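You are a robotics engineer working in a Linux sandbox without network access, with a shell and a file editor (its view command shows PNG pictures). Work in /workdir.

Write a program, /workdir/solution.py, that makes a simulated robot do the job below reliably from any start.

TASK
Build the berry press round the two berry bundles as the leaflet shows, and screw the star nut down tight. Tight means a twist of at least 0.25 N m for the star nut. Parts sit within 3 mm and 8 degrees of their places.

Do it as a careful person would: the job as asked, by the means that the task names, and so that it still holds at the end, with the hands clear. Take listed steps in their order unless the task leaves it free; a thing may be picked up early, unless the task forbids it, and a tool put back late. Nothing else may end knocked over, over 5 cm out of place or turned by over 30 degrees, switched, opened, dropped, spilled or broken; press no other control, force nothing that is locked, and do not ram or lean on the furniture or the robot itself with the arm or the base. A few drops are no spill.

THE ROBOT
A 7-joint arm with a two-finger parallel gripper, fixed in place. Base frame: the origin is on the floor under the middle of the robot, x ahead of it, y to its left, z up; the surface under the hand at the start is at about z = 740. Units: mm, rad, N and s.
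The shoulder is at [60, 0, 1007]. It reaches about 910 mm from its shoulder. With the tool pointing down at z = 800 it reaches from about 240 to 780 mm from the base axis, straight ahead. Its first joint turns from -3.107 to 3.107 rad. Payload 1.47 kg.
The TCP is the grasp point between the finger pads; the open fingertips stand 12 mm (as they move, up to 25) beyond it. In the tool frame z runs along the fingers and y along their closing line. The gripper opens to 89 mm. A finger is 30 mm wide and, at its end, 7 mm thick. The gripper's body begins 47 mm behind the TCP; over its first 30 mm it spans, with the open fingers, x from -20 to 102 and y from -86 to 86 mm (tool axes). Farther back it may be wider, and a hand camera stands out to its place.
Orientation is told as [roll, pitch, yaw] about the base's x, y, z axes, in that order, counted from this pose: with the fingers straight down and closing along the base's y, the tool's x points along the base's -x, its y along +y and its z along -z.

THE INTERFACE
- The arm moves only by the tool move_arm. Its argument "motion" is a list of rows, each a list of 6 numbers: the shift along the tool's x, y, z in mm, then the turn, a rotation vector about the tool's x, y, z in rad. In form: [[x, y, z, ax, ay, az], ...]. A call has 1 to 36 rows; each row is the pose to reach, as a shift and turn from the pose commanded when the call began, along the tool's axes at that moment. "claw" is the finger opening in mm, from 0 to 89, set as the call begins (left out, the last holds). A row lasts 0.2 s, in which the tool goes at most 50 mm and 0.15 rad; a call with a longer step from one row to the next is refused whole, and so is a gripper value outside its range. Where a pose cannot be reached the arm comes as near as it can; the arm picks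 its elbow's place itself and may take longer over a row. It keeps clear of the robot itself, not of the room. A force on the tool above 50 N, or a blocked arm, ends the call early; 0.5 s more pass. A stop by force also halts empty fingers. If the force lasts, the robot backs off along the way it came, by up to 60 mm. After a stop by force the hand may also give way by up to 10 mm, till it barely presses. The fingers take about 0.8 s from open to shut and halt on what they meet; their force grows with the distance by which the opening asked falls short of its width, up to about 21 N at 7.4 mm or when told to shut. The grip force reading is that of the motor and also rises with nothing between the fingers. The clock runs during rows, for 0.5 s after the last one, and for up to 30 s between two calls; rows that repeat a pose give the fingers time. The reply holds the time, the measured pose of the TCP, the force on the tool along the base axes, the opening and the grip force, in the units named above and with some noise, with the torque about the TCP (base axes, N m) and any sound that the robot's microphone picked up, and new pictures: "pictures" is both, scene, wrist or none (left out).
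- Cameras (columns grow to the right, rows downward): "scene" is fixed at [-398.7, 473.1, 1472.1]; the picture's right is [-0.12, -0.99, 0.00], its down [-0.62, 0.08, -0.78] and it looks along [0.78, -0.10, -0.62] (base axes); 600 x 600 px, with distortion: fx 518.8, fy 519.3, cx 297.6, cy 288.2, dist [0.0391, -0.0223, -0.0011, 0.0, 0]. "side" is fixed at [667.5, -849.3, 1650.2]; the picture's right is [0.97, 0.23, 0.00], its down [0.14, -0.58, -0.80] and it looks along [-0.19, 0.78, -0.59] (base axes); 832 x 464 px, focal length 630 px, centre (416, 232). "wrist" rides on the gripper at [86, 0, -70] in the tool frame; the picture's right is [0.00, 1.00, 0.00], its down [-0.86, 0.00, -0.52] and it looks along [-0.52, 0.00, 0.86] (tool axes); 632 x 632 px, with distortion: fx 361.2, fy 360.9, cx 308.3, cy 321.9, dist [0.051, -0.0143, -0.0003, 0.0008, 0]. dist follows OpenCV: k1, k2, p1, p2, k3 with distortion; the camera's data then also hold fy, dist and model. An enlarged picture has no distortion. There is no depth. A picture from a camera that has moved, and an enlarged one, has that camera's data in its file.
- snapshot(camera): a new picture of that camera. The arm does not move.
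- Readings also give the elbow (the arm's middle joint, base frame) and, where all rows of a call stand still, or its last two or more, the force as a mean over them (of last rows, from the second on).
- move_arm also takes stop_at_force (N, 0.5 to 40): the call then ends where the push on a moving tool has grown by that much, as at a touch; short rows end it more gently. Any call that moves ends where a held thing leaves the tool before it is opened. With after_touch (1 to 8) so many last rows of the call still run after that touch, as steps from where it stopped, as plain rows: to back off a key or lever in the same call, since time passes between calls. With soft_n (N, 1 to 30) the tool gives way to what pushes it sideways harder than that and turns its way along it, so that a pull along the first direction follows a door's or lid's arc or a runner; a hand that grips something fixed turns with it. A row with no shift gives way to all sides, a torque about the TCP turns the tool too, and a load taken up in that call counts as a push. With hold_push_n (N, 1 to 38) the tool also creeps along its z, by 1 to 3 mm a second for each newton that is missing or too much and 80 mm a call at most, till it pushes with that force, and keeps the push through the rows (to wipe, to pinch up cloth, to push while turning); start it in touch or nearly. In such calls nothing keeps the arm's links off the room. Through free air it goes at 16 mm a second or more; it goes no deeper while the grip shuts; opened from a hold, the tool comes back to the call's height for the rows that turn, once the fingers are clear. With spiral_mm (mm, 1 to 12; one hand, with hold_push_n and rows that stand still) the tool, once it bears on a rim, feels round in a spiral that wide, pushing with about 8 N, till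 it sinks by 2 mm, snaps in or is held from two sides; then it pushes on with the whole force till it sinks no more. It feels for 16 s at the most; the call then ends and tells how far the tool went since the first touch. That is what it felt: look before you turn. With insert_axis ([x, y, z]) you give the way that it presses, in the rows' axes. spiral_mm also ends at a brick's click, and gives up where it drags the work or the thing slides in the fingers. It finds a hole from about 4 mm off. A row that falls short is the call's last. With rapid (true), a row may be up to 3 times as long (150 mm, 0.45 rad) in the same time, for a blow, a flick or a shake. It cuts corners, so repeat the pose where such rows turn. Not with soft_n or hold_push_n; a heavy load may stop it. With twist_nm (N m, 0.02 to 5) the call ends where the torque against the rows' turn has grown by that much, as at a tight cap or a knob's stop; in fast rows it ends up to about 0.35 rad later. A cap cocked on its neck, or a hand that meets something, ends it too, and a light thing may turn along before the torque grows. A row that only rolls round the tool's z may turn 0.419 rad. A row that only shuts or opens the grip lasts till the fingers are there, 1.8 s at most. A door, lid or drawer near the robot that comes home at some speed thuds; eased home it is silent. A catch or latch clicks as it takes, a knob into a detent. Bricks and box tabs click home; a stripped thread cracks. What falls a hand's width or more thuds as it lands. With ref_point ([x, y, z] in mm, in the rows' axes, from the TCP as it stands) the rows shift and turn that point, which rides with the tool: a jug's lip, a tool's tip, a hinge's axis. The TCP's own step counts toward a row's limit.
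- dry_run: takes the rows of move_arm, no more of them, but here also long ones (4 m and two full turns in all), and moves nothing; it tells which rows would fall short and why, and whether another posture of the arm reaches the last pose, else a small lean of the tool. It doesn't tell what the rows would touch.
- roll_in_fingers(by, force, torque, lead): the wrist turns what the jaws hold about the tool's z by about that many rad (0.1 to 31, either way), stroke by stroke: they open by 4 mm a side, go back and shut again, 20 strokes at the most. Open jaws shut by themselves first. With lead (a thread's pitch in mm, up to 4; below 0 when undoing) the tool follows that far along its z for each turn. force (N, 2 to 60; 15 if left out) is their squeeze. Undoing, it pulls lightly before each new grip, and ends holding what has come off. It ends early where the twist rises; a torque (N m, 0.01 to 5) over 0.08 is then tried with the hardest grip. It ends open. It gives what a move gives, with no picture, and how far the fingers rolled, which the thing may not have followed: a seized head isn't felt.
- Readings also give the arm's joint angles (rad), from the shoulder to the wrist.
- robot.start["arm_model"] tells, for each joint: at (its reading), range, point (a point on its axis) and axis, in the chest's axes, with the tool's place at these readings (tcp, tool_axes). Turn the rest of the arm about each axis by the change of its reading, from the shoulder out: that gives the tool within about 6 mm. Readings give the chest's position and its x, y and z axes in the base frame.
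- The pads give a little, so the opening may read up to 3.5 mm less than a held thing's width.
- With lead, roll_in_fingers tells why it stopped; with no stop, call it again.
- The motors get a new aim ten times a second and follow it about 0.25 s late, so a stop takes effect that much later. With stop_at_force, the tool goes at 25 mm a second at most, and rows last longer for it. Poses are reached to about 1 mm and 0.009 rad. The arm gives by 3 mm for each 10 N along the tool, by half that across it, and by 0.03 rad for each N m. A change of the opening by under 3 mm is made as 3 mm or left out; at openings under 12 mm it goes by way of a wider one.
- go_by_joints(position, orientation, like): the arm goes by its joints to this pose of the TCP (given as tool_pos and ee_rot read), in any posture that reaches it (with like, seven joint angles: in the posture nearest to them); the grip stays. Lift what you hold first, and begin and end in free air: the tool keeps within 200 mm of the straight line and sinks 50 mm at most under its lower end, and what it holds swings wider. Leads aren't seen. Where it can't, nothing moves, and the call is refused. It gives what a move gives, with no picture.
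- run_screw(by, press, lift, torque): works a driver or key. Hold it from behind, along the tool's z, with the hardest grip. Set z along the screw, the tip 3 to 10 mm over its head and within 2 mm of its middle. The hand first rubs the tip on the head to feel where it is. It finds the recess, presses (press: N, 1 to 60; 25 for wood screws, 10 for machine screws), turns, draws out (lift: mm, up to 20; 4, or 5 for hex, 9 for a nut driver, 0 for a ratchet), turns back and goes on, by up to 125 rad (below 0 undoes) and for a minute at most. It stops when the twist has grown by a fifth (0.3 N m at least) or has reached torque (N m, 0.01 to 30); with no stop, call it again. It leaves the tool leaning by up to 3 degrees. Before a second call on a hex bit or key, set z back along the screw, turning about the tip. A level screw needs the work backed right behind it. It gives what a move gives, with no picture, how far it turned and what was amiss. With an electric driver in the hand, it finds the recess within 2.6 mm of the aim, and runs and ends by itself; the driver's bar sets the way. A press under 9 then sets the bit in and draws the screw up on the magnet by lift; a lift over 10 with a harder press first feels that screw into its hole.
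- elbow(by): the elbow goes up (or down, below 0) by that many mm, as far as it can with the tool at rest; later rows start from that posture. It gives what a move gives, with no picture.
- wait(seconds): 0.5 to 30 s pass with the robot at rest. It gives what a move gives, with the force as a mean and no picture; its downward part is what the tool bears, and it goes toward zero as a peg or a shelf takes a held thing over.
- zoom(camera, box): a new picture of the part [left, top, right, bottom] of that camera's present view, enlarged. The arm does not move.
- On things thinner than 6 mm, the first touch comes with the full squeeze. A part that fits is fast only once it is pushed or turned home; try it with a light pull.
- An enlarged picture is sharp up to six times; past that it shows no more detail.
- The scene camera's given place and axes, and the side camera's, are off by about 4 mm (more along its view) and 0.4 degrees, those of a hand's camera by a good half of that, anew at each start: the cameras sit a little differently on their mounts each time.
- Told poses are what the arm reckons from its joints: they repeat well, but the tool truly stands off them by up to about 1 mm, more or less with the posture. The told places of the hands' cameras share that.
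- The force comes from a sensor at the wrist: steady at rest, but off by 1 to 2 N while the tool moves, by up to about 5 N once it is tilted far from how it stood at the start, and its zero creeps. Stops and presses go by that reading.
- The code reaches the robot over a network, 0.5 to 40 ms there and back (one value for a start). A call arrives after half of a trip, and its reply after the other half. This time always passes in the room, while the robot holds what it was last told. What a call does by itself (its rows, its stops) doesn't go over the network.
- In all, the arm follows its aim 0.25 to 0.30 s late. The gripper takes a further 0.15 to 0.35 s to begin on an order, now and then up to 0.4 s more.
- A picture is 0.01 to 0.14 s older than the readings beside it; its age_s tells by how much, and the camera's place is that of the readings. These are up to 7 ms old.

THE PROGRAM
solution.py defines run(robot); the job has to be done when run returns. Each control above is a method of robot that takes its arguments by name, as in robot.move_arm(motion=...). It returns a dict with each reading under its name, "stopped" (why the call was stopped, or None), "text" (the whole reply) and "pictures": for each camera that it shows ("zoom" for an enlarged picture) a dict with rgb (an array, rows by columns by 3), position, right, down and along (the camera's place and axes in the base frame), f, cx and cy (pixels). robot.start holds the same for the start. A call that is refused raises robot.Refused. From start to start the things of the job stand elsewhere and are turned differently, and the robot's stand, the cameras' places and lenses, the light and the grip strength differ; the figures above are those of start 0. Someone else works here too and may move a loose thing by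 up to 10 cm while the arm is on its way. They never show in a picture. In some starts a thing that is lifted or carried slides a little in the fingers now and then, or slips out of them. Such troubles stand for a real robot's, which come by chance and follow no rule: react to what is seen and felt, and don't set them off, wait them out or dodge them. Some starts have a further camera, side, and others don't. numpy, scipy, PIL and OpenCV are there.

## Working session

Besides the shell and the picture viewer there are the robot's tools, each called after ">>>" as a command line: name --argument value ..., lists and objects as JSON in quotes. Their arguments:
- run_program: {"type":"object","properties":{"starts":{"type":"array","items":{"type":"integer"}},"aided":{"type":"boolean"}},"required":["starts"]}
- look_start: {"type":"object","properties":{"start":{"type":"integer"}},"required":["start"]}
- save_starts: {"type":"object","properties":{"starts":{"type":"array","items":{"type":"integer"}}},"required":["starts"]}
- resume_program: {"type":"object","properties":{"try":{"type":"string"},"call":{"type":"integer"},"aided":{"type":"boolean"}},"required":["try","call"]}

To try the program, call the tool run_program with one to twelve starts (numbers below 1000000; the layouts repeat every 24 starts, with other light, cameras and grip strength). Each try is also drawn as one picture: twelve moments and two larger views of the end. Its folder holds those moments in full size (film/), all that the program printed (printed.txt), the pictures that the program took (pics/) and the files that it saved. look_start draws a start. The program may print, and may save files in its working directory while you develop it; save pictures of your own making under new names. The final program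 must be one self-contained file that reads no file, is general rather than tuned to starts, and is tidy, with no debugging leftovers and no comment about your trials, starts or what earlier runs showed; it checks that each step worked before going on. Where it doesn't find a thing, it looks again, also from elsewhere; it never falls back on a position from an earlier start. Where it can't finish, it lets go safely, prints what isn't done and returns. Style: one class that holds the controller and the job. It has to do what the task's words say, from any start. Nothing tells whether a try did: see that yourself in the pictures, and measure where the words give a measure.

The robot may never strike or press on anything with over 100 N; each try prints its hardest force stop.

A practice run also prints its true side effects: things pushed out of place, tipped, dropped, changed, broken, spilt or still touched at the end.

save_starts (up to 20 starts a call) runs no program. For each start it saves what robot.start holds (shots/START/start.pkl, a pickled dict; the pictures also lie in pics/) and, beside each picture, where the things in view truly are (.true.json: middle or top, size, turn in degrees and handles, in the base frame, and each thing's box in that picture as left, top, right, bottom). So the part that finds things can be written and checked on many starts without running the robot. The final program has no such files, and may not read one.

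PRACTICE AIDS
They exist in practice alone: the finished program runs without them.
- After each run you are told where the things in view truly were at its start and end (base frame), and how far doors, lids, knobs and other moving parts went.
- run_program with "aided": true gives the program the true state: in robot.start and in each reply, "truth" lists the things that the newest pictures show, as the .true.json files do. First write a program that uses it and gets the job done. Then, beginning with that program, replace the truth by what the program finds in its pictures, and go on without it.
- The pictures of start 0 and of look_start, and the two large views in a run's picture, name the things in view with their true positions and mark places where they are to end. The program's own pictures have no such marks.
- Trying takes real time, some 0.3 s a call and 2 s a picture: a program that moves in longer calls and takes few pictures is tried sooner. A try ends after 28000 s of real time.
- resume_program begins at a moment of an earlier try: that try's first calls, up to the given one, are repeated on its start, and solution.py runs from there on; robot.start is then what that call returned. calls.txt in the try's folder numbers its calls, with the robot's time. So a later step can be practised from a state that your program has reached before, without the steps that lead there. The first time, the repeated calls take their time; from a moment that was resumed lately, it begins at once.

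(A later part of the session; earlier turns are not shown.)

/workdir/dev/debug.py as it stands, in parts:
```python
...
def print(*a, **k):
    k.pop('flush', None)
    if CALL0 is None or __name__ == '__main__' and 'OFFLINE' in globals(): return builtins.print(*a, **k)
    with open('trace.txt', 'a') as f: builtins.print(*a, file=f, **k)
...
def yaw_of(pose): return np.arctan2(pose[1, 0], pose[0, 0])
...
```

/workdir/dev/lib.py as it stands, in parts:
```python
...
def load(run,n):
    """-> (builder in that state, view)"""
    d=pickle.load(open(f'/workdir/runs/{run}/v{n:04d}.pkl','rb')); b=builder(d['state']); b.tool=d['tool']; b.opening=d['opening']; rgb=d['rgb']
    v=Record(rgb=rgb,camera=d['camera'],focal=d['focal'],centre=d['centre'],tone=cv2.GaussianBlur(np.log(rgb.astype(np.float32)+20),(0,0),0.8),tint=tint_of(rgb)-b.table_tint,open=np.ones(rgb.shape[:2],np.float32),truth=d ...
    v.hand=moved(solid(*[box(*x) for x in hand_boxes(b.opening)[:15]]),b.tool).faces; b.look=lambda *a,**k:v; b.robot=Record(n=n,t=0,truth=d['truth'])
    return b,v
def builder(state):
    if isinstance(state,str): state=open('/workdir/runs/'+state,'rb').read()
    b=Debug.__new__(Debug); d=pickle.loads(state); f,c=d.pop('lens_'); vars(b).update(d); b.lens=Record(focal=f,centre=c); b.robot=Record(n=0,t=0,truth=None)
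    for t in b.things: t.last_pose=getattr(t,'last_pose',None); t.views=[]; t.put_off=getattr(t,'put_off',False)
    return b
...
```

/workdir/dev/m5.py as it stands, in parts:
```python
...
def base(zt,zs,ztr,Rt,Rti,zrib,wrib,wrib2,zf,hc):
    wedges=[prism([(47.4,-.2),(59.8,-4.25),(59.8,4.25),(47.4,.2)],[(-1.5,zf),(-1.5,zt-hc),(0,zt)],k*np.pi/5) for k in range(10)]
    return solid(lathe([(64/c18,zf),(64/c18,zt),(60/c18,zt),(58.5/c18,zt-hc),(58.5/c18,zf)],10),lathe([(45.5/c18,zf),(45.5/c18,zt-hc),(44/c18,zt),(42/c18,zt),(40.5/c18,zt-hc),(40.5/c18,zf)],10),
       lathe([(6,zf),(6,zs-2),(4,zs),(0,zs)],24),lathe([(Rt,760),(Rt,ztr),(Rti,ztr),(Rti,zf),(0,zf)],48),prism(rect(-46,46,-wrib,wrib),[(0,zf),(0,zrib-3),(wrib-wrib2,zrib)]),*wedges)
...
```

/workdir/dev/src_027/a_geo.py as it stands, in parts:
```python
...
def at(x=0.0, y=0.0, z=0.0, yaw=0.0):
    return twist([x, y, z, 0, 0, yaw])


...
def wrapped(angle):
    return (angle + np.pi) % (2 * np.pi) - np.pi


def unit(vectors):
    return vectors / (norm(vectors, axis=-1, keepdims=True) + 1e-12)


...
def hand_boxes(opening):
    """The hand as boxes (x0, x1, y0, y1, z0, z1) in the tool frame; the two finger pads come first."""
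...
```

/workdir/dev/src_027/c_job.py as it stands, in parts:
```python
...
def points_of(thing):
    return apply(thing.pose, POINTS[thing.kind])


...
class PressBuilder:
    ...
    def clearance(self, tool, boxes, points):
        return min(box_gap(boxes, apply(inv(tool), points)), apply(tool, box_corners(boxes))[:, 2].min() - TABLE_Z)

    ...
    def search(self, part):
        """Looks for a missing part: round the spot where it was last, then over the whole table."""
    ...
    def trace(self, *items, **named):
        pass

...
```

```bash
cd /workdir; cat > dev/k48.py <<'E'
exec(open('/workdir/dev/lib.py').read())
import re
rows=[]
for f in sorted(sum((glob.glob(f'/workdir/runs/{p}*/trace.txt') for p in sys.argv[1:]),[])):
    run=f.split('/')[-2]; txt=open(f).read()
    if 'SKEW' in txt: continue
    m=re.findall(r'#(\d+) t\d+ seated block',txt); h=re.findall(r'#(\d+) t\d+ held top hoop',txt); s=re.findall(r'#(\d+) t\d+ seated top hoop',txt)
    if not m or not s: continue
    try:
        d=pickle.load(open(f'/workdir/runs/{run}/v{int(m[-1]):04d}.pkl','rb')); dh=pickle.load(open(f'/workdir/runs/{run}/v{int(h[-1]):04d}.pkl','rb')); ds=pickle.load(open(f'/workdir/runs/{run}/v{int(s[-1]):04d}.pkl','rb'))
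    except Exception as e: continue
    def c(d,name): return [np.array(t['centre'][:2]) for t in d['truth'] if t['name']==name]
    if not c(d,'rimmed top hoop') or not c(d,'pressing block'): continue
    blk=c(d,'pressing block')[0]
    g=35.3553; u=np.array([[1,1],[-1,1]])/2**.5
    centre=u.T@(np.round(u@blk/10)*10)
    if norm(centre-blk)>1.2: centre=np.round(blk/10)*10
    tool=dh['tool']; out=unit((tool[:3,3][:2]-centre)); tan=np.array([-out[1],out[0]]); F=np.array([out,tan])
    e=c(d,'rimmed top hoop')[0]-centre
    eh=c(dh,'rimmed top hoop')[0]-centre; es=c(ds,'rimmed top hoop')[0]-centre
    bh=c(d,'black hoop')[0]-centre if c(d,'black hoop') else np.zeros(2)
    print(run,centre.round(1),'blk',round(norm(blk-centre),1),'top end',round(norm(e),1),(F@e).round(1),'after release',(F@es).round(1),'held',(F@eh).round(1),'black',round(norm(bh),1),'out',out.round(1))
E
python dev/k48.py 017 019 020 021 022 016 015 014; python - <<'E'
import json,glob
t=json.load(open(glob.glob('/workdir/shots/2/pics/*scene.true.json')[0]))
print([k for k in t]); print([ (x['name']) for x in t['things']]); print(t['things'][-1])
E
```

```text
014_start0 [445.5 374.8] blk 0.9 top end 2.3 [-2.3  0.2] after release [0.5 0.2] held [0.5 0.2] black 0.6 out [-0.7  0.7]
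014_start10 [551.5 268.7] blk 0.6 top end 2.4 [-2.   1.2] after release [-2.   1.2] held [-0.6 -0.2] black 0.5 out [ 0.7 -0.7]
014_start5 [622.3 268.7] blk 0.4 top end 0.4 [-0.4  0. ] after release [-0.4  0. ] held [-0.4  0. ] black 0.7 out [ 0.7 -0.7]
015_start1 [516.2 374.8] blk 0.8 top end 1.8 [1.8 0.2] after release [1.8 0.2] held [-0.2 -0.2] black 0.8 out [-0.2 -1. ]
015_start4 [445.5 374.8] blk 0.6 top end 1.3 [-1.1 -0.8] after release [-1.1 -0.8] held [ 1.1 -1.3] black 1.3 out [-0.2 -1. ]
016_start12 [586.9 304.1] blk 1.1 top end 1.5 [0.8 1.3] after release [0.8 1.3] held [1.  0.3] black 1.1 out [-0.2 -1. ]
016_start13 [516.2 374.8] blk 0.3 top end 0.8 [ 0.8 -0. ] after release [ 0.8 -0. ] held [-0.4  0.7] black 0.3 out [-0.2 -1. ]
016_start14 [480.8 268.7] blk 0.3 top end 1.1 [-0.8  0.7] after release [1.3 0.1] held [-0.8  0.7] black 1.9 out [0.2 1. ]
016_start15 [630. -50.] blk 1.0 top end 0.0 [0. 0.] after release [0. 0.] held [0.5 0.8] black 1.4 out [0.8 0.5]
016_start2 [516.2 304.1] blk 0.8 top end 0.8 [-0.1  0.8] after release [-0.1  0.8] held [ 0.1 -0.2] black 0.2 out [-0.2 -1. ]
016_start3 [516.2 304.1] blk 0.2 top end 0.8 [-0.1  0.8] after release [-0.1  0.8] held [ 0.1 -0.2] black 1.0 out [-0.2 -1. ]
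016_start6 [551.5 268.7] blk 0.5 top end 1.5 [-1.   1.1] after release [-1.   1.1] held [ 0.  -0.6] black 0.8 out [-0.5 -0.9]
016_start7 [480.8 339.4] blk 0.6 top end 1.4 [1.4 0.4] after release [1.4 0.4] held [0.4 0.2] black 0.6 out [-0.2 -1. ]
016_start8 [516.2 304.1] blk 0.8 top end 1.6 [ 1.3 -0.9] after release [ 1.5 -1.9] held [-0.9 -0.4] black 0.2 out [-0.2 -1. ]
016_start9 [551.5 268.7] blk 0.5 top end 0.9 [ 0.8 -0.4] after release [ 0.8 -0.4] held [-0.2 -0.6] black 1.5 out [-0.2 -1. ]
017_start11 [622.3 198. ] blk 1.0 top end 0.7 [-0.2  0.7] after release [-0.2  0.7] held [-0.9 -0.5] black 0.3 out [-0.2 -1. ]
017_start16 [516.2 304.1] blk 0.8 top end 1.1 [1.1 0. ] after release [1.1 0. ] held [ 0.1 -0.2] black 0.8 out [-0.2 -1. ]
017_start17 [586.9 374.8] blk 0.3 top end 0.3 [-0.3  0. ] after release [0.7 0.3] held [-0.3  0. ] black 0.3 out [-0.2 -1. ]
017_start18 [445.5 374.8] blk 0.9 top end 2.0 [ 1.5 -1.2] after release [ 1.5 -1.2] held [-0.6 -0.7] black 1.7 out [0.2 1. ]
017_start19 [516.2 304.1] blk 0.2 top end 0.2 [ 0.1 -0.2] after release [ 0.1 -0.2] held [ 0.3 -1.1] black 0.2 out [-0.2 -1. ]
017_start2 [516.2 304.1] blk 0.2 top end 0.2 [ 0.1 -0.2] after release [ 0.1 -0.2] held [-0.1  0.8] black 0.2 out [-0.2 -1. ]
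017_start20 [480.8 410.1] blk 0.2 top end 2.2 [ 0.4 -2.1] after release [ 0.4 -2.1] held [0.6 1. ] black 1.2 out [0.2 1. ]
017_start21 [410.1 339.4] blk 0.6 top end 1.7 [-1.2 -1.2] after release [2.5 0.7] held [0.3 1.2] black 1.3 out [0.2 1. ]
017_start22 [516.2 304.1] blk 0.2 top end 0.8 [ 0.1 -0.8] after release [ 2.1 -0.4] held [0.7 1.4] black 0.2 out [0.2 1. ]
017_start23 [550. 270.] blk 2.0 top end 2.2 [0.6 2.1] after release [0.6 2.1] held [1.5 3.3] black 2.8 out [-0.2 -1. ]
017_start3 [516.2 304.1] blk 0.2 top end 0.2 [ 0.1 -0.2] after release [ 0.1 -0.2] held [1.1 0.1] black 0.2 out [-0.2 -1. ]
017_start6 [551.5 268.7] blk 0.5 top end 0.6 [0.2 0.6] after release [0.2 0.6] held [ 0.4 -0.4] black 0.6 out [0.2 1. ]
019_start100 [445.5 374.8] blk 0.9 top end 0.5 [0.1 0.5] after release [0.1 0.5] held [-0.8  0.3] black 1.5 out [0.2 1. ]
019_start101 [622.3 268.7] blk 0.8 top end 0.7 [ 0.7 -0.1] after release [0.5 0.9] held [-0.2 -0.3] black 0.4 out [-0.2 -1. ]
019_start102 [551.5 268.7] blk 0.6 top end 0.8 [0.6 0.6] after release [0.6 0.6] held [0.6 0.6] black 0.8 out [-0.2 -1. ]
019_start103 [110. 440.] blk 3.2 top end 561.7 [560.5  37.2] after release [560.5  37.2] held [560.5  37.2] black 384.8 out [ 0.9 -0.4]
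019_start105 [551.5 268.7] blk 0.8 top end 1.4 [1.  0.9] after release [1.  0.9] held [-0.8 -0.4] black 0.6 out [0.9 0.5]
019_start106 [551.5 268.7] blk 0.6 top end 0.8 [0.6 0.6] after release [0.6 0.6] held [-0.2 -0.6] black 0.5 out [-0.2 -1. ]
019_start108 [586.9 304.1] blk 0.1 top end 1.1 [-0.2  1.1] after release [-0.2  1.1] held [0.  0.1] black 1.4 out [-0.2 -1. ]
019_start110 [480.8 268.7] blk 0.3 top end 0.9 [0.1 0.9] after release [ 1.5 -0.9] held [-0.8  0.7] black 0.7 out [0.2 1. ]
019_start111 [629.3 -49.5] blk 0.8 top end 0.8 [0.8 0.1] after release [0.8 0.1] held [ 1.2 -1.3] black 0.8 out [0.9 0.5]
021_start112 [516.2 304.1] blk 0.2 top end 1.0 [0.9 0.4] after release [0.9 0.4] held [0.9 0.4] black 0.2 out [0.2 1. ]
021_start113 [586.9 374.8] blk 0.3 top end 0.3 [-0.3  0. ] after release [-0.3  0. ] held [-0.3  0. ] black 0.3 out [-0.2 -1. ]
021_start114 [445.5 374.8] blk 0.9 top end 1.8 [-1.6 -0.9] after release [0.1 0.5] held [-0.9  0.3] black 0.5 out [0.2 1. ]
021_start117 [410.1 339.4] blk 0.4 top end 1.3 [0.3 1.2] after release [1.5 0.5] held [ 1.  -1.7] black 0.4 out [0.2 1. ]
021_start118 [516.2 304.1] blk 0.8 top end 0.8 [ 0.7 -0.4] after release [ 0.7 -0.4] held [-0.2  0. ] black 0.2 out [0.9 0.5]
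021_start119 [551.5 268.7] blk 0.8 top end 1.4 [ 1.4 -0.2] after release [ 0.4 -0.4] held [ 2.5 -1. ] black 0.5 out [0.2 1. ]
021_start121 [520. 370.] blk 6.4 top end 6.4 [-3.6 -5.3] after release [-3.6 -5.3] held [ 43.7 205.8] black 5.0 out [-0.3 -1. ]
021_start122 [516.2 304.1] blk 0.2 top end 0.8 [-0.1  0.8] after release [-0.1  0.8] held [ 0.1 -0.2] black 1.0 out [-0.2 -1. ]
021_start123 [520. 300.] blk 4.2 top end 5.7 [-2.7 -5. ] after release [-2.7 -5. ] held [-1.  -3.4] black 5.7 out [-0.3 -1. ]
022_start125 [622.3 268.7] blk 0.8 top end 0.4 [-0.2 -0.3] after release [-0.2 -0.3] held [ 0.7 -0.1] black 0.7 out [-0.2 -1. ]
022_start131 [622.3 198. ] blk 0.7 top end 0.3 [ 0.1 -0.2] after release [ 0.1 -0.2] held [-0.9 -0.5] black 1.2 out [-0.2 -1. ]
022_start135 [629.3 -49.5] blk 0.8 top end 1.7 [-1.1  1.3] after release [-3.3  1.6] held [0.3 1.6] black 1.6 out [-0.8 -0.6]
['time_s', 'things']
['berry bundle', 'berry bundle', 'oak stave', 'oak stave', 'oak stave', 'oak stave', 'oak stave', 'oak stave', 'oak stave', 'oak stave', 'oak stave', 'oak stave', 'black hoop', 'rimmed top hoop', 'pressing plate', 'pressing block']
{'name': 'pressing block', 'centre': [464.0, 170.0, 751.0], 'size': [70.0, 28.0, 22.0], 'yaw': 95.0, 'tilt': 0, 'foot_top_z': [740.0, 762.0], 'box': [309, 274, 347, 306]}
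```

View /workdir/runs/027_start218/film.png

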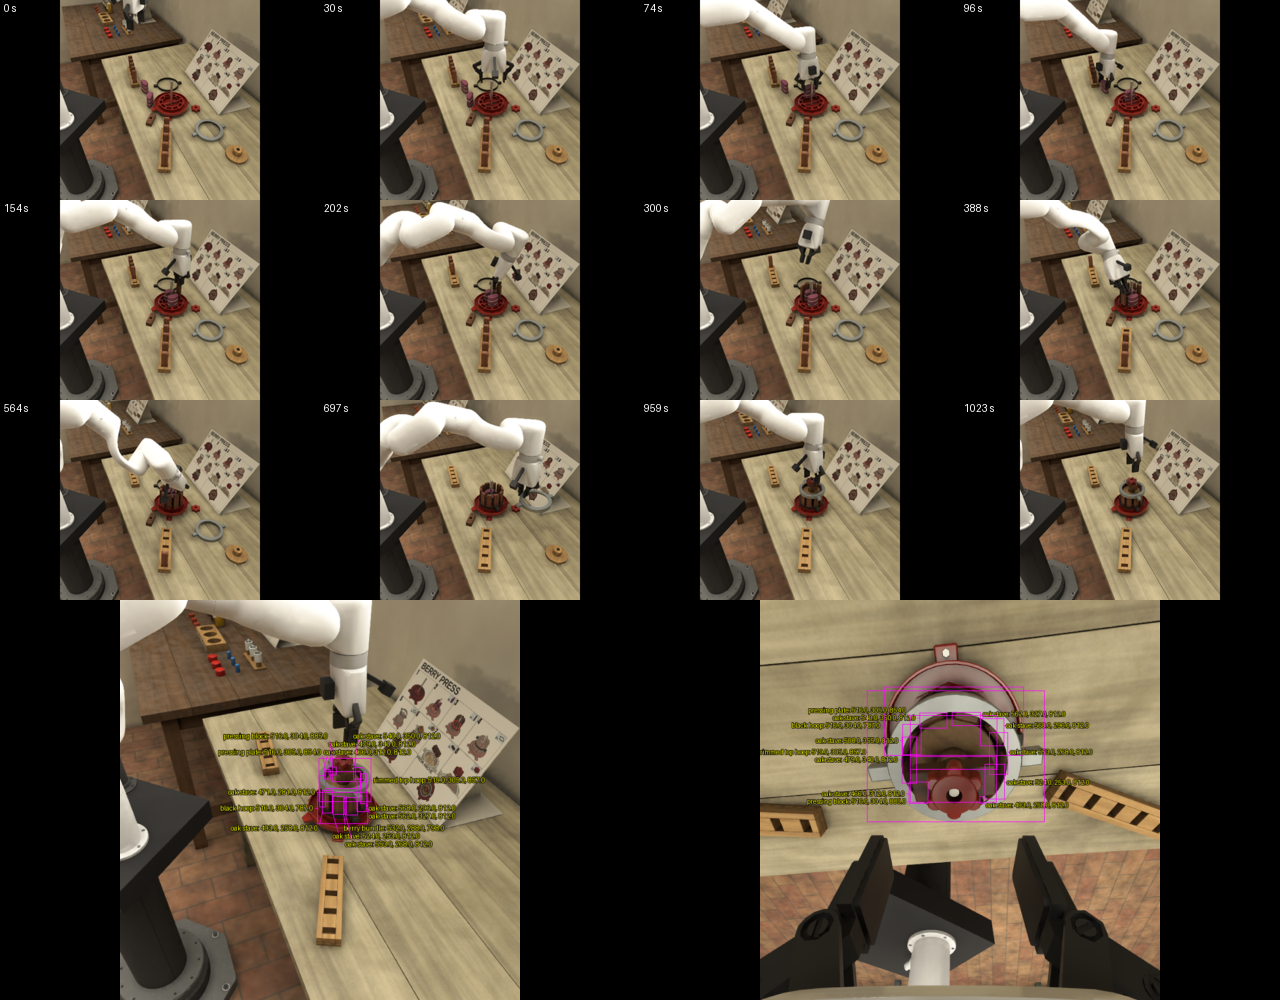

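```bash
cd /workdir; cat > dev/k49.py <<'E'
exec(open('/workdir/dev/lib.py').read())
import re
for run in sys.argv[1:]:
    txt=open(f'/workdir/runs/{run}/trace.txt').read()
    first=int(re.findall(r'#(\d+) t\d+ held top hoop',txt)[-1]); print(run)
    for f in sorted(glob.glob(f'/workdir/runs/{run}/v*.pkl')):
        n=int(f[-8:-4])
        if n<first: continue
        d=pickle.load(open(f,'rb')); t=[x for x in d['truth'] if x['name']=='rimmed top hoop']
        l=re.search(rf'#{n} t\d+ (\w+ [a-z ]+?) q',txt)
        print('  ',n,l and l.group(1),t and (t[0]['centre'],t[0]['yaw'],t[0]['tilt']))
E
python dev/k49.py 014_start0 017_start21 017_start22 016_start14 021_start114 019_start110
```

```text
014_start0
   294 held top hoop ([445.0, 375.0, 866.0], 135.0, 10)
   299 seated top hoop ([445.0, 375.0, 857.0], 135.0, 0)
   304 None ([445.0, 375.0, 857.0], 135.0, 0)
   307 between plate ([445.0, 375.0, 857.0], 135.0, 0)
   312 held plate ([445.0, 375.0, 857.0], 135.0, 0)
   316 held plate ([445.0, 375.0, 857.0], 135.0, 0)
   319 held plate ([445.0, 375.0, 857.0], 135.0, 0)
   324 held plate ([445.0, 375.0, 857.0], 135.0, 0)
   329 None ([445.0, 375.0, 857.0], 135.0, 0)
   332 between plate ([445.0, 375.0, 857.0], 135.0, 0)
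   337 held plate ([445.0, 375.0, 857.0], 135.0, 0)
   340 held plate ([445.0, 375.0, 857.0], 135.0, 0)
   344 held plate ([445.0, 375.0, 857.0], 135.0, 0)
   349 held plate ([445.0, 375.0, 857.0], 135.0, 0)
   355 None ([445.0, 375.0, 857.0], 135.0, 0)
   358 between plate ([445.0, 375.0, 857.0], 135.0, 0)
   363 held plate ([445.0, 375.0, 857.0], 135.0, 0)
   368 seated plate ([447.0, 373.0, 857.0], 135.0, 0)
   373 None ([447.0, 373.0, 857.0], 135.0, 0)
   376 None ([447.0, 373.0, 857.0], 135.0, 0)
   379 between block ([447.0, 373.0, 857.0], 135.0, 0)
   384 held block ([447.0, 373.0, 857.0], 135.0, 0)
   389 seated block ([447.0, 373.0, 857.0], 135.0, 0)
   393 None ([447.0, 373.0, 857.0], 135.0, 0)
   396 between nut ([447.0, 373.0, 857.0], 135.0, 0)
   401 held nut ([447.0, 373.0, 857.0], 135.0, 0)
017_start21
   396 held top hoop ([409.0, 340.0, 880.0], -46.0, 0)
   401 seated top hoop ([410.0, 342.0, 857.0], -45.0, 0)
   404 inspect plate ([410.0, 342.0, 857.0], -45.0, 0)
   408 confirm plate ([410.0, 342.0, 857.0], -45.0, 0)
   412 confirm plate ([410.0, 342.0, 857.0], -45.0, 0)
   418 held plate ([410.0, 342.0, 857.0], -45.0, 0)
   424 seated plate ([411.0, 338.0, 857.0], -45.0, 0)
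   429 inspect block ([411.0, 338.0, 857.0], -45.0, 0)
   433 confirm block ([411.0, 338.0, 857.0], -45.0, 0)
   437 confirm block ([411.0, 338.0, 857.0], -45.0, 0)
   443 held block ([411.0, 338.0, 857.0], -45.0, 0)
   449 seated block ([411.0, 338.0, 857.0], -45.0, 0)
   452 inspect nut ([411.0, 338.0, 857.0], -45.0, 0)
   456 confirm nut ([411.0, 338.0, 857.0], -45.0, 0)
   460 confirm nut ([411.0, 338.0, 857.0], -45.0, 0)
   466 held nut ([411.0, 338.0, 857.0], -45.0, 0)
017_start22
   393 held top hoop ([515.0, 305.0, 880.0], 135.0, 0)
   399 seated top hoop ([517.0, 306.0, 857.0], 134.0, 0)
   402 inspect plate ([517.0, 306.0, 857.0], 134.0, 0)
   406 confirm plate ([517.0, 306.0, 857.0], 134.0, 0)
   410 confirm plate ([517.0, 306.0, 857.0], 134.0, 0)
   416 held plate ([517.0, 306.0, 857.0], 134.0, 0)
   421 held plate ([517.0, 306.0, 857.0], 135.0, 0)
   429 seated plate ([517.0, 304.0, 857.0], 135.0, 0)
   434 inspect block ([517.0, 304.0, 857.0], 135.0, 0)
   438 confirm block ([517.0, 304.0, 857.0], 135.0, 0)
   442 confirm block ([517.0, 304.0, 857.0], 135.0, 0)
   448 held block ([517.0, 304.0, 857.0], 135.0, 0)
   454 seated block ([517.0, 304.0, 857.0], 135.0, 0)
   457 inspect nut ([517.0, 304.0, 857.0], 135.0, 0)
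   461 confirm nut ([517.0, 304.0, 857.0], 135.0, 0)
   465 confirm nut ([517.0, 304.0, 857.0], 135.0, 0)
   472 None ([517.0, 304.0, 857.0], 135.0, 0)
   475 None ([517.0, 304.0, 857.0], 135.0, 0)
   478 None ([517.0, 304.0, 857.0], 135.0, 0)
   481 found nut ([517.0, 304.0, 857.0], 135.0, 0)
   484 inspect nut ([517.0, 304.0, 857.0], 135.0, 0)
   488 confirm nut ([517.0, 304.0, 857.0], 135.0, 0)
   492 confirm nut ([517.0, 304.0, 857.0], 135.0, 0)
   498 held nut ([517.0, 304.0, 857.0], 135.0, 0)
016_start14
   307 held top hoop ([480.0, 268.0, 878.0], -44.0, 0)
   312 seated top hoop ([481.0, 270.0, 857.0], -45.0, 0)
   314 inspect plate ([481.0, 270.0, 857.0], -45.0, 0)
   317 confirm plate ([481.0, 270.0, 857.0], -45.0, 0)
   320 confirm plate ([481.0, 270.0, 857.0], -45.0, 0)
   324 held plate ([481.0, 270.0, 857.0], -45.0, 0)
   329 seated plate ([480.0, 268.0, 857.0], -45.0, 0)
   333 inspect block ([480.0, 268.0, 857.0], -45.0, 0)
   336 confirm block ([480.0, 268.0, 857.0], -45.0, 0)
   339 confirm block ([480.0, 268.0, 857.0], -45.0, 0)
   344 held block ([480.0, 268.0, 857.0], -45.0, 0)
   349 seated block ([480.0, 268.0, 857.0], -45.0, 0)
   352 inspect nut ([480.0, 268.0, 857.0], -45.0, 0)
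   355 confirm nut ([480.0, 268.0, 857.0], -45.0, 0)
   358 confirm nut ([480.0, 268.0, 857.0], -45.0, 0)
   363 held nut ([480.0, 268.0, 857.0], -45.0, 0)
021_start114
   562 held top hoop ([445.0, 374.0, 879.0], 136.0, 0)
   568 seated top hoop ([445.0, 375.0, 857.0], 135.0, 0)
   571 inspect plate ([445.0, 375.0, 857.0], 135.0, 0)
   575 confirm plate ([445.0, 375.0, 857.0], 135.0, 0)
   579 confirm plate ([445.0, 375.0, 857.0], 135.0, 0)
   583 inspect plate ([445.0, 375.0, 857.0], 135.0, 0)
   587 None ([445.0, 375.0, 857.0], 135.0, 0)
   590 None ([445.0, 375.0, 857.0], 135.0, 0)
   593 None ([445.0, 375.0, 857.0], 135.0, 0)
   596 found plate ([445.0, 375.0, 857.0], 135.0, 0)
   599 confirm plate ([445.0, 375.0, 857.0], 135.0, 0)
   603 confirm plate ([445.0, 375.0, 857.0], 135.0, 0)
   611 None ([445.0, 375.0, 857.0], 135.0, 0)
   614 None ([445.0, 375.0, 857.0], 135.0, 0)
   617 None ([445.0, 375.0, 857.0], 135.0, 0)
   620 found plate ([445.0, 375.0, 857.0], 135.0, 0)
   623 inspect plate ([445.0, 375.0, 857.0], 135.0, 0)
   627 confirm plate ([445.0, 375.0, 857.0], 135.0, 0)
   631 confirm plate ([445.0, 375.0, 857.0], 135.0, 0)
   637 held plate ([445.0, 375.0, 857.0], 135.0, 0)
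   643 seated plate ([446.0, 373.0, 857.0], 135.0, 0)
   646 inspect block ([446.0, 373.0, 857.0], 135.0, 0)
   650 confirm block ([446.0, 373.0, 857.0], 135.0, 0)
   654 confirm block ([446.0, 373.0, 857.0], 135.0, 0)
   660 held block ([446.0, 373.0, 857.0], 135.0, 0)
   666 seated block ([446.0, 373.0, 857.0], 135.0, 0)
   669 inspect nut ([446.0, 373.0, 857.0], 135.0, 0)
   673 confirm nut ([446.0, 373.0, 857.0], 135.0, 0)
   677 confirm nut ([446.0, 373.0, 857.0], 135.0, 0)
   683 held nut ([446.0, 373.0, 857.0], 135.0, 0)
019_start110
   435 held top hoop ([480.0, 268.0, 879.0], 135.0, 0)
   441 seated top hoop ([482.0, 270.0, 857.0], 135.0, 0)
   444 inspect plate ([482.0, 270.0, 857.0], 135.0, 0)
   448 confirm plate ([482.0, 270.0, 857.0], 135.0, 0)
   452 confirm plate ([482.0, 270.0, 857.0], 135.0, 0)
   457 held plate ([482.0, 270.0, 857.0], 135.0, 0)
   462 seated plate ([480.0, 269.0, 857.0], 135.0, 0)
   467 inspect block ([480.0, 269.0, 857.0], 135.0, 0)
   471 confirm block ([480.0, 269.0, 857.0], 135.0, 0)
   475 confirm block ([480.0, 269.0, 857.0], 135.0, 0)
   481 held block ([480.0, 269.0, 857.0], 135.0, 0)
   487 seated block ([480.0, 269.0, 857.0], 135.0, 0)
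   491 inspect nut ([480.0, 269.0, 857.0], 135.0, 0)
   495 confirm nut ([480.0, 269.0, 857.0], 135.0, 0)
   499 confirm nut ([480.0, 269.0, 857.0], 135.0, 0)
   509 None ([480.0, 269.0, 857.0], 135.0, 0)
   512 None ([480.0, 269.0, 857.0], 135.0, 0)
   515 None ([480.0, 269.0, 857.0], 135.0, 0)
   518 found nut ([480.0, 269.0, 857.0], 135.0, 0)
   521 None ([480.0, 269.0, 857.0], 135.0, 0)
   524 None ([480.0, 269.0, 857.0], 135.0, 0)
   527 found nut ([480.0, 269.0, 857.0], 135.0, 0)
   530 None ([480.0, 269.0, 857.0], 135.0, 0)
   533 None ([480.0, 269.0, 857.0], 135.0, 0)
   536 found nut ([480.0, 269.0, 857.0], 135.0, 0)
   539 None ([480.0, 269.0, 857.0], 135.0, 0)
   542 None ([480.0, 269.0, 857.0], 135.0, 0)
   545 found nut ([480.0, 269.0, 857.0], 135.0, 0)
   548 inspect nut ([480.0, 269.0, 857.0], 135.0, 0)
   551 inspect nut ([480.0, 269.0, 857.0], 135.0, 0)
```

```bash
cd /workdir; cat > dev/k50.py <<'E'
exec(open('/workdir/dev/lib.py').read())
import re
for f in sorted(sum((glob.glob(f'/workdir/runs/{p}*/trace.txt') for p in sys.argv[1:]),[])):
    run=f.split('/')[-2]; txt=open(f).read()
    h=re.findall(r'#(\d+) t\d+ held plate',txt); s=re.findall(r'#(\d+) t\d+ seated plate',txt)
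    if not h or not s: continue
    try: b,vh=load(run,int(h[-1])); _,vs=load(run,int(s[-1]))
    except Exception: continue
    def c(v,name): return np.array([t['centre'] for t in v.truth if t['name']==name])
    a,z=c(vh,'rimmed top hoop'),c(vs,'rimmed top hoop')
    if not len(a) or not len(z): continue
    tilt=lambda v:sorted([t['tilt'] for t in v.truth if t['name']=='oak stave'])[-4:]
    plan=re.findall(r'plan plate plan=(.*)',txt)[-1]; low=re.findall(r'lowered plate (.*)',txt)[-1]
    tool=b.base.pose@at(z=94.5)@at(yaw=yaw_of(inv(b.base.pose)@b.tool@b.in_hand))@inv(b.in_hand)
    hoop=[t for t in b.things if t.kind=='top hoop'][0]
    gaps=[round(b.clearance(tool@at(z=-k),hand_boxes(w),points_of(hoop)),1) for k,w in ((0,34),(0,44),(12,44))]
    print(run,(z-a)[0,:2],tilt(vh),tilt(vs),plan,'toolz',tool[:3,2].round(2),gaps,low[low.index('force'):])
E
python dev/k50.py 016 017 019 021 022
```

```text
016_start12 [0. 0.] [0, 0, 0, 0] [0, 0, 0, 0] [<2 0 44 y180 t30> 34 base 0.50 1.78] toolz [ 0.48  0.13 -0.87] [np.float64(15.5), np.float64(12.2), np.float64(15.4)] force=[0.20 0.10 0.00]
016_start13 [0. 0.] [0, 0, 0, 0] [0, 0, 0, 0] [<0 0 45 y180 t0> 34 base 0.50 0.14] toolz [ 0.01  0.01 -1.  ] [np.float64(16.6), np.float64(11.8), np.float64(15.1)] force=[-0.80 -0.40 1.70]
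016_start14 [-1. -2.] [0, 0, 0, 4] [0, 0, 0, 2] [<2 0 44 y180 t22> 34 base 0.50 1.26] toolz [ 0.36  0.1  -0.93] [np.float64(16.9), np.float64(12.6), np.float64(15.1)] force=[-0.90 -0.20 -1.40]
016_start15 [0. 0.] [0, 0, 0, 0] [0, 0, 0, 0] [<1 0 44 y180 t10> 34 base 0.50 0.67] toolz [ 0.08  0.15 -0.98] [np.float64(17.9), np.float64(13.2), np.float64(16.2)] force=[-0.60 -0.10 -0.30]
016_start2 [0. 0.] [0, 0, 0, 0] [0, 0, 0, 0] [<0 0 45 y180 t0> 34 base 0.50 0.15] toolz [ 0.01  0.   -1.  ] [np.float64(18.0), np.float64(13.3), np.float64(16.5)] force=[0.00 -0.20 -0.60]
016_start3 [0. 0.] [0, 0, 0, 0] [0, 0, 0, 0] [<0 0 45 y180 t0> 34 base 0.50 0.13] toolz [ 0.  0. -1.] [np.float64(18.0), np.float64(13.3), np.float64(16.4)] force=[-0.60 0.40 -0.70]
016_start6 [0. 0.] [0, 0, 1, 1] [0, 0, 1, 1] [<0 0 45 y180 t0> 34 base 0.50 0.15] toolz [ 0. -0. -1.] [np.float64(18.1), np.float64(13.3), np.float64(16.6)] force=[0.60 -1.00 -1.20]
016_start7 [0. 0.] [0, 0, 0, 2] [0, 0, 0, 2] [<0 0 45 y180 t0> 34 base 0.50 0.14] toolz [ 0.02 -0.   -1.  ] [np.float64(18.4), np.float64(13.6), np.float64(16.3)] force=[-0.20 -0.10 -0.50]
016_start8 [1. 0.] [0, 0, 1, 3] [0, 1, 1, 2] [<2 0 44 y180 t22> 34 base 0.50 1.24] toolz [ 0.27  0.26 -0.93] [np.float64(17.6), np.float64(13.4), np.float64(15.7)] force=[2.90 1.40 -1.70]
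016_start9 [0. 0.] [0, 0, 0, 0] [0, 0, 0, 0] [<1 0 44 y180 t16> 34 base 0.50 0.97] toolz [ 0.27  0.07 -0.96] [np.float64(17.5), np.float64(13.1), np.float64(16.2)] force=[-0.10 0.40 -0.80]
017_start11 [0. 0.] [0, 0, 0, 0] [0, 0, 0, 0] [<2 0 44 y180 t22> 34 base 0.50 1.29] toolz [ 0.36  0.09 -0.93] [np.float64(16.6), np.float64(12.2), np.float64(14.3)] force=[-0.10 -0.40 -0.90]
017_start16 [0. 0.] [0, 0, 0, 0] [0, 0, 0, 0] [<1 0 44 y180 t10> 34 base 0.50 0.67] toolz [ 0.17 -0.04 -0.98] [np.float64(17.5), np.float64(12.8), np.float64(16.1)] force=[-0.10 -0.60 -0.60]
017_start17 [0. 1.] [0, 0, 0, 2] [0, 0, 0, 2] [<0 0 45 y180 t0> 34 base 0.50 0.15] toolz [-0.  0. -1.] [np.float64(17.9), np.float64(13.1), np.float64(16.2)] force=[0.50 0.10 0.10]
017_start18 [0. 0.] [0, 1, 1, 2] [0, 1, 1, 2] [<0 0 45 y180 t0> 34 base 0.50 0.15] toolz [-0.01  0.   -1.  ] [np.float64(18.2), np.float64(13.4), np.float64(16.6)] force=[0.30 0.10 -0.60]
017_start19 [0. 0.] [0, 0, 0, 0] [0, 0, 0, 0] [<0 0 45 y180 t0> 34 base 0.50 0.14] toolz [ 0.  0. -1.] [np.float64(18.5), np.float64(13.7), np.float64(16.7)] force=[-0.90 -0.80 -0.60]
017_start2 [0. 0.] [0, 0, 0, 5] [0, 0, 1, 2] [<2 0 44 y180 t30> 34 base 0.50 1.70] toolz [ 0.48  0.13 -0.87] [np.float64(16.2), np.float64(12.7), np.float64(14.9)] force=[0.00 0.00 -0.40]
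017_start20 [0. 0.] [0, 3, 3, 5] [1, 1, 2, 3] [<0 0 45 y180 t0> 34 base 0.50 0.15] toolz [-0. -0. -1.] [np.float64(18.2), np.float64(13.4), np.float64(16.6)] force=[0.10 0.50 -0.60]
017_start21 [ 1. -4.] [0, 0, 1, 3] [0, 0, 1, 2] [<1 0 44 y180 t10> 34 base 0.50 0.65] toolz [ 0.05  0.17 -0.99] [np.float64(17.4), np.float64(12.7), np.float64(16.2)] force=[0.80 -0.40 -1.50]
017_start22 [ 0. -2.] [0, 0, 0, 5] [0, 0, 1, 2] [<0 0 45 y180 t0> 34 base 0.50 0.14] toolz [-0.01  0.   -1.  ] [np.float64(18.1), np.float64(13.3), np.float64(16.5)] force=[-0.40 -1.00 -1.10]
017_start23 [0. 0.] [0, 0, 0, 0] [0, 0, 0, 0] [<2 0 44 y180 t30> 34 base 0.50 1.69] toolz [ 0.49  0.13 -0.86] [np.float64(16.0), np.float64(12.5), np.float64(14.4)] force=[-0.80 0.50 -0.60]
017_start3 [0. 0.] [0, 0, 0, 0] [0, 0, 0, 0] [<2 0 44 y180 t22> 34 base 0.50 1.24] toolz [ 0.27  0.27 -0.93] [np.float64(17.3), np.float64(12.9), np.float64(15.1)] force=[-0.70 0.70 -0.60]
017_start6 [0. 0.] [0, 0, 0, 2] [0, 0, 0, 2] [<0 0 45 y180 t0> 34 base 0.50 0.14] toolz [ 0.  0. -1.] [np.float64(18.0), np.float64(13.2), np.float64(16.7)] force=[0.40 -1.30 -1.50]
019_start100 [0. 0.] [0, 0, 0, 0] [0, 0, 0, 0] [<0 0 45 y180 t0> 34 base 0.50 0.15] toolz [ 0.01  0.   -1.  ] [np.float64(18.4), np.float64(13.6), np.float64(16.6)] force=[0.30 -0.70 -0.40]
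019_start101 [-1.  0.] [0, 0, 3, 180] [0, 1, 2, 180] [<0 0 45 y180 t0> 34 base 0.50 0.16] toolz [-0. -0. -1.] [np.float64(18.3), np.float64(13.5), np.float64(16.7)] force=[0.50 -1.10 0.30]
019_start102 [0. 0.] [0, 0, 0, 180] [0, 0, 0, 180] [<0 0 45 y180 t0> 34 base 0.50 0.14] toolz [-0.   -0.01 -1.  ] [np.float64(18.3), np.float64(13.4), np.float64(16.6)] force=[0.30 1.10 -0.40]
019_start103 [0. 0.] [0, 0, 0, 180] [0, 0, 0, 180] [<0 0 45 y180 t0> 34 base 0.50 0.14] toolz [-0.  0. -1.] [np.float64(18.1), np.float64(13.4), np.float64(16.4)] force=[-0.10 0.30 -1.10]
019_start105 [0. 0.] [0, 0, 1, 90] [0, 0, 1, 90] [<1 0 44 y180 t16> 34 base 0.50 1.00] toolz [ 0.19  0.2  -0.96] [np.float64(16.9), np.float64(12.5), np.float64(15.8)] force=[0.30 -0.50 -0.80]
019_start106 [0. 0.] [0, 0, 0, 0] [0, 0, 0, 0] [<2 0 44 y180 t30> 34 base 0.50 1.78] toolz [ 0.35  0.35 -0.87] [np.float64(15.6), np.float64(12.4), np.float64(15.5)] force=[-0.90 0.60 -1.30]
019_start108 [0. 0.] [0, 0, 0, 0] [0, 0, 0, 0] [<3 0 44 y180 t38> 34 base 0.50 2.07] toolz [ 0.44  0.44 -0.79] [np.float64(15.7), np.float64(12.9), np.float64(14.8)] force=[-0.30 0.60 -1.70]
019_start110 [-2. -1.] [0, 0, 0, 4] [0, 0, 1, 2] [<2 0 44 y180 t22> 34 base 0.50 1.25] toolz [ 0.26  0.26 -0.93] [np.float64(17.6), np.float64(13.2), np.float64(15.5)] force=[0.90 0.00 -1.10]
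019_start111 [0. 0.] [0, 0, 0, 180] [0, 0, 0, 180] [<1 0 44 y180 t10> 34 base 0.50 0.64] toolz [ 0.15  0.08 -0.98] [np.float64(18.0), np.float64(13.4), np.float64(16.3)] force=[-0.50 -0.30 0.10]
021_start112 [0. 0.] [0, 0, 0, 2] [0, 0, 0, 2] [<1 0 44 y180 t10> 34 base 0.50 0.67] toolz [ 0.05  0.17 -0.98] [np.float64(18.1), np.float64(13.4), np.float64(16.2)] force=[0.90 -1.20 0.40]
021_start113 [0. 0.] [0, 0, 0, 180] [0, 0, 0, 180] [<0 0 45 y180 t0> 34 base 0.50 0.14] toolz [ 0.   -0.01 -1.  ] [np.float64(18.3), np.float64(13.6), np.float64(16.7)] force=[-0.10 0.00 -0.80]
021_start114 [ 1. -2.] [0, 0, 0, 3] [0, 0, 1, 2] [<1 0 44 y180 t10> 34 base 0.50 0.66] toolz [-0.05  0.17 -0.98] [np.float64(17.4), np.float64(12.7), np.float64(15.1)] force=[0.50 0.00 -0.70]
021_start115 [0. 0.] [0, 0, 0, 0] [0, 0, 0, 0] [<0 0 45 y180 t0> 34 base 0.50 0.15] toolz [-0. -0. -1.] [np.float64(18.4), np.float64(13.7), np.float64(16.6)] force=[0.20 0.30 -0.70]
021_start117 [-1. -1.] [0, 0, 0, 2] [0, 0, 1, 1] [<1 0 44 y180 t10> 34 base 0.50 0.65] toolz [ 0.04  0.16 -0.99] [np.float64(17.9), np.float64(13.2), np.float64(16.2)] force=[-0.70 -0.20 -0.80]
021_start118 [0. 0.] [0, 0, 0, 90] [0, 0, 0, 90] [<0 0 45 y180 t0> 34 base 0.50 0.16] toolz [ 0. -0. -1.] [np.float64(18.4), np.float64(13.6), np.float64(16.6)] force=[-0.20 0.00 -1.10]
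021_start119 [0. 1.] [0, 0, 0, 5] [0, 0, 0, 2] [<1 0 44 y180 t16> 34 base 0.50 0.97] toolz [ 0.26  0.08 -0.96] [np.float64(17.2), np.float64(12.7), np.float64(16.0)] force=[-0.10 0.40 0.30]
021_start121 [0. 0.] [0, 0, 0, 180] [0, 0, 0, 180] [<1 0 44 y180 t16> 34 base 0.50 0.95] toolz [ 0.27  0.07 -0.96] [np.float64(17.3), np.float64(12.8), np.float64(16.1)] force=[-0.20 1.00 0.40]
021_start122 [0. 0.] [0, 0, 0, 180] [0, 0, 0, 180] [<2 0 44 y180 t30> 34 base 0.50 1.65] toolz [ 0.35  0.36 -0.87] [np.float64(15.7), np.float64(12.4), np.float64(15.1)] force=[-1.50 -0.80 4.70]
021_start123 [0. 0.] [0, 0, 0, 0] [0, 0, 0, 0] [<2 0 44 y180 t22> 34 base 0.50 1.28] toolz [ 0.36  0.1  -0.93] [np.float64(16.7), np.float64(12.5), np.float64(15.0)] force=[-0.20 -0.90 -0.90]
022_start124 [0. 0.] [0, 0, 0, 0] [0, 0, 0, 0] [<0 0 45 y180 t0> 34 base 0.50 0.13] toolz [-0.    0.01 -1.  ] [np.float64(18.4), np.float64(13.7), np.float64(16.8)] force=[0.50 -0.70 -0.40]
022_start125 [0. 0.] [0, 0, 0, 0] [0, 0, 0, 0] [<0 0 45 y180 t0> 34 base 0.50 0.16] toolz [ 0.  0. -1.] [np.float64(18.5), np.float64(13.8), np.float64(16.8)] force=[-0.20 0.20 -0.70]
022_start127 [1. 0.] [0, 0, 0, 2] [0, 0, 0, 2] [<0 0 45 y180 t0> 34 base 0.50 0.14] toolz [ 0.01  0.01 -1.  ] [np.float64(18.0), np.float64(13.2), np.float64(16.2)] force=[0.20 0.40 -0.70]
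022_start129 [0. 0.] [0, 0, 0, 0] [0, 0, 0, 0] [<1 0 44 y180 t16> 34 base 0.50 0.96] toolz [ 0.19  0.2  -0.96] [np.float64(17.8), np.float64(13.3), np.float64(16.1)] force=[0.70 0.30 -0.20]
022_start130 [0. 0.] [0, 0, 0, 0] [0, 0, 0, 0] [<2 0 44 y180 t30> 34 base 0.50 1.80] toolz [ 0.49  0.13 -0.86] [np.float64(15.7), np.float64(12.3), np.float64(14.7)] force=[0.20 -0.20 -1.00]
022_start131 [0. 0.] [0, 0, 0, 2] [0, 0, 0, 2] [<2 0 44 y180 t22> 34 base 0.50 1.29] toolz [ 0.36  0.09 -0.93] [np.float64(17.5), np.float64(13.0), np.float64(14.6)] force=[-0.20 0.20 -1.10]
022_start132 [0. 0.] [0, 0, 0, 0] [0, 0, 0, 0] [<2 0 44 y180 t30> 34 base 0.50 1.78] toolz [ 0.35  0.35 -0.87] [np.float64(15.8), np.float64(12.4), np.float64(15.0)] force=[0.60 -0.90 -1.10]
022_start133 [0. 0.] [0, 0, 0, 0] [0, 0, 0, 0] [<0 0 45 y180 t0> 34 base 0.50 0.16] toolz [-0.  0. -1.] [np.float64(18.4), np.float64(13.6), np.float64(16.9)] force=[-0.10 -0.40 0.00]
022_start134 [0. 0.] [0, 0, 1, 1] [0, 0, 1, 1] [<1 0 44 y180 t16> 34 base 0.50 1.03] toolz [ 0.2   0.19 -0.96] [np.float64(17.2), np.float64(12.7), np.float64(15.7)] force=[-0.10 0.40 -0.10]
022_start135 [0. 0.] [1, 2, 2, 3] [1, 2, 2, 2] [<0 0 45 y180 t0> 34 base 0.50 0.16] toolz [ 0.01  0.   -1.  ] [np.float64(18.3), np.float64(13.6), np.float64(16.5)] force=[0.10 1.20 0.70]
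```

```bash
cd /workdir; cat > dev/k51.py <<'E'
exec(open('/workdir/dev/lib.py').read())
import re
for f in sorted(sum((glob.glob(f'/workdir/runs/{p}*/trace.txt') for p in sys.argv[1:]),[])):
    run=f.split('/')[-2]; txt=open(f).read()
    if 'SKEW' in txt: continue
    ns=[re.findall(rf'#(\d+) t\d+ {k}',txt) for k in ('held black hoop','held top hoop','seated top hoop')]
    if not all(ns): continue
    try: ds=[pickle.load(open(f'/workdir/runs/{run}/v{int(n[-1]):04d}.pkl','rb')) for n in ns]
    except Exception: continue
    b=builder(ds[1]['state']); centre=b.base.pose[:2,3]; tool=ds[1]['tool']; g=np.arctan2(*(tool[:2,3]-centre)[::-1])
    out=[]
    for d in ds:
        st=[t for t in d['truth'] if t['name']=='oak stave']
        mid=np.mean([t['centre'][:2] for t in st],0)
        o=[]
        for t in st:
            tl=min(t['tilt'],180-t['tilt']); e=np.array(t['centre'][:2])-mid
            if 2<=tl<20: o.append(f"{tl}@{np.degrees(wrapped(np.arctan2(e[1],e[0])-g)):.0f}r{norm(e)-52:+.0f}")
        out.append(' '.join(o) or '-')
    print(run,' | '.join(out),' grip vs base',round(np.degrees(wrapped(g-yaw_of(b.base.pose)))),re.findall(r'lowered top hoop (.*)',txt)[-1])
E
python dev/k51.py 016 017 019 021 022
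```

```text
016_start12 - | - | -  grip vs base -148 left=[-0.16 0.14 0.29] force=[0.10 -0.30 -2.20]
016_start13 - | - | -  grip vs base -147 left=[-0.52 -0.17 0.05] force=[-1.20 -0.30 -2.20]
016_start14 - | - | 4@-160r-2  grip vs base 34 left=[-0.04 0.18 -0.29] force=[-0.30 0.60 -2.00]
016_start15 - | - | -  grip vs base 34 left=[-0.22 0.52 0.63] force=[-0.50 0.10 -1.90]
016_start2 - | - | -  grip vs base -148 left=[0.64 0.10 0.66] force=[0.00 -0.30 -1.60]
016_start3 - | - | -  grip vs base -147 left=[0.38 0.01 -0.41] force=[-0.60 0.60 -2.40]
016_start6 - | - | -  grip vs base -166 left=[-0.43 -0.35 1.04] force=[0.30 -1.40 -3.20]
016_start7 - | - | 2@-159r-1  grip vs base -146 left=[-0.13 0.47 -0.19] force=[0.10 -0.20 -2.50]
016_start8 - | - | 3@130r-2  grip vs base -148 left=[0.12 0.35 0.23] force=[-0.20 0.30 -2.70]
016_start9 - | - | -  grip vs base -148 left=[-0.07 -0.20 -0.80] force=[-0.40 -0.20 -2.60]
017_start11 - | - | -  grip vs base -149 left=[0.36 0.70 0.11] force=[-0.10 -0.40 -2.80]
017_start16 - | - | -  grip vs base -147 left=[0.19 -0.43 -0.21] force=[-0.10 -0.10 -2.60]
017_start17 - | - | 2@131r-1  grip vs base -148 left=[-0.30 0.24 0.02] force=[0.20 0.00 -1.70]
017_start18 - | - | 2@129r-1  grip vs base 33 left=[0.50 0.88 0.23] force=[0.30 0.00 -2.60]
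017_start19 - | - | -  grip vs base -148 left=[0.08 0.42 -0.19] force=[-0.70 -0.70 -3.10]
017_start2 - | - | 5@165r-3  grip vs base -146 left=[-0.46 -0.05 0.30] force=[0.10 0.00 -2.50]
017_start20 - | - | 3@131r-1 3@95r-1 5@-123r-3  grip vs base 32 left=[-0.30 -0.31 -0.39] force=[-0.10 0.80 -2.80]
017_start21 - | - | 3@-158r-2  grip vs base 32 left=[0.16 0.12 -0.06] force=[0.60 -0.40 -3.70]
017_start22 - | - | 5@-158r-3  grip vs base 32 left=[0.10 0.96 -0.23] force=[-0.70 -0.30 -2.40]
017_start23 - | - | -  grip vs base -147 left=[0.59 0.18 -0.01] force=[-0.80 0.20 -3.30]
017_start3 - | - | -  grip vs base -148 left=[-0.09 0.25 0.07] force=[-0.70 0.50 -2.50]
017_start6 - | - | 2@-157r-1  grip vs base 31 left=[-1.21 -0.12 -1.35] force=[0.60 -1.60 -3.80]
019_start100 - | - | -  grip vs base 32 left=[0.25 0.04 0.38] force=[0.30 -0.80 -2.80]
019_start101 - | - | 3@-85r-2  grip vs base -148 left=[0.45 0.08 0.47] force=[0.70 -1.40 -1.50]
019_start102 - | - | -  grip vs base -147 left=[0.39 0.61 -0.35] force=[0.00 1.20 -2.60]
019_start103 - | - | -  grip vs base -148 left=[0.08 -0.47 0.22] force=[-0.10 0.10 -2.70]
019_start105 - | - | -  grip vs base -16 left=[-0.20 -0.02 -0.01] force=[0.60 -0.90 -2.20]
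019_start106 - | - | -  grip vs base -148 left=[0.12 -0.14 -0.17] force=[-0.90 -0.30 -3.40]
019_start108 - | - | -  grip vs base -149 left=[0.14 0.36 -0.12] force=[-0.60 0.00 -1.90]
019_start110 - | - | 4@127r-3  grip vs base 34 left=[0.15 0.39 -0.22] force=[0.80 0.10 -3.20]
019_start111 - | - | -  grip vs base 32 left=[-0.91 -0.25 -0.14] force=[-0.10 -0.70 -3.10]
021_start112 - | - | 2@-158r-2  grip vs base 32 left=[0.64 0.47 0.14] force=[0.70 -1.30 -1.40]
021_start113 - | - | -  grip vs base -148 left=[0.02 0.06 -0.44] force=[-0.40 -0.10 -3.00]
021_start114 - | - | 3@-157r-1  grip vs base 32 left=[0.57 0.56 -0.40] force=[-0.20 -0.30 -2.40]
021_start115 - | - | -  grip vs base -148 left=[-0.50 0.19 -0.02] force=[0.20 -0.10 -2.70]
021_start116 - | - | 2@129r-1 2@94r-1 2@165r-1  grip vs base 33 left=[0.96 0.75 1.09] force=[-0.30 1.00 -2.60]
021_start117 - | - | 2@131r-2  grip vs base 31 left=[-0.01 0.80 -0.13] force=[-0.50 -0.20 -2.80]
021_start118 - | - | -  grip vs base -17 left=[-0.30 0.18 0.60] force=[0.00 -0.10 -2.90]
021_start119 2@22r+0 | - | 5@-160r-2  grip vs base 33 left=[-0.02 0.02 -0.32] force=[0.20 0.40 -1.80]
021_start121 - | - | -  grip vs base -147 left=[-0.16 -0.19 -0.48] force=[-0.60 0.60 -1.40]
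021_start122 - | - | -  grip vs base -148 left=[0.51 0.15 -0.25] force=[-0.10 0.60 -1.40]
021_start123 - | - | -  grip vs base -147 left=[-0.46 0.74 -0.98] force=[-0.90 -1.10 -3.40]
022_start125 - | - | -  grip vs base -147 left=[-0.49 -0.22 0.10] force=[0.30 0.00 -2.90]
022_start128 3@168r+1 | - | -  grip vs base -148 left=[0.18 -1.02 0.16] force=[0.10 -0.30 -2.20]
022_start131 - | - | 2@131r-2  grip vs base -149 left=[-0.28 -0.22 -0.25] force=[-0.20 0.00 -2.80]
022_start135 - | 5@21r-3 5@164r-2 5@93r-3 5@128r-3 | 5@21r-3 5@164r-3 5@93r-3 5@128r-3  grip vs base -147 left=[-0.24 -0.12 0.10] force=[-0.20 1.00 -1.80]
```

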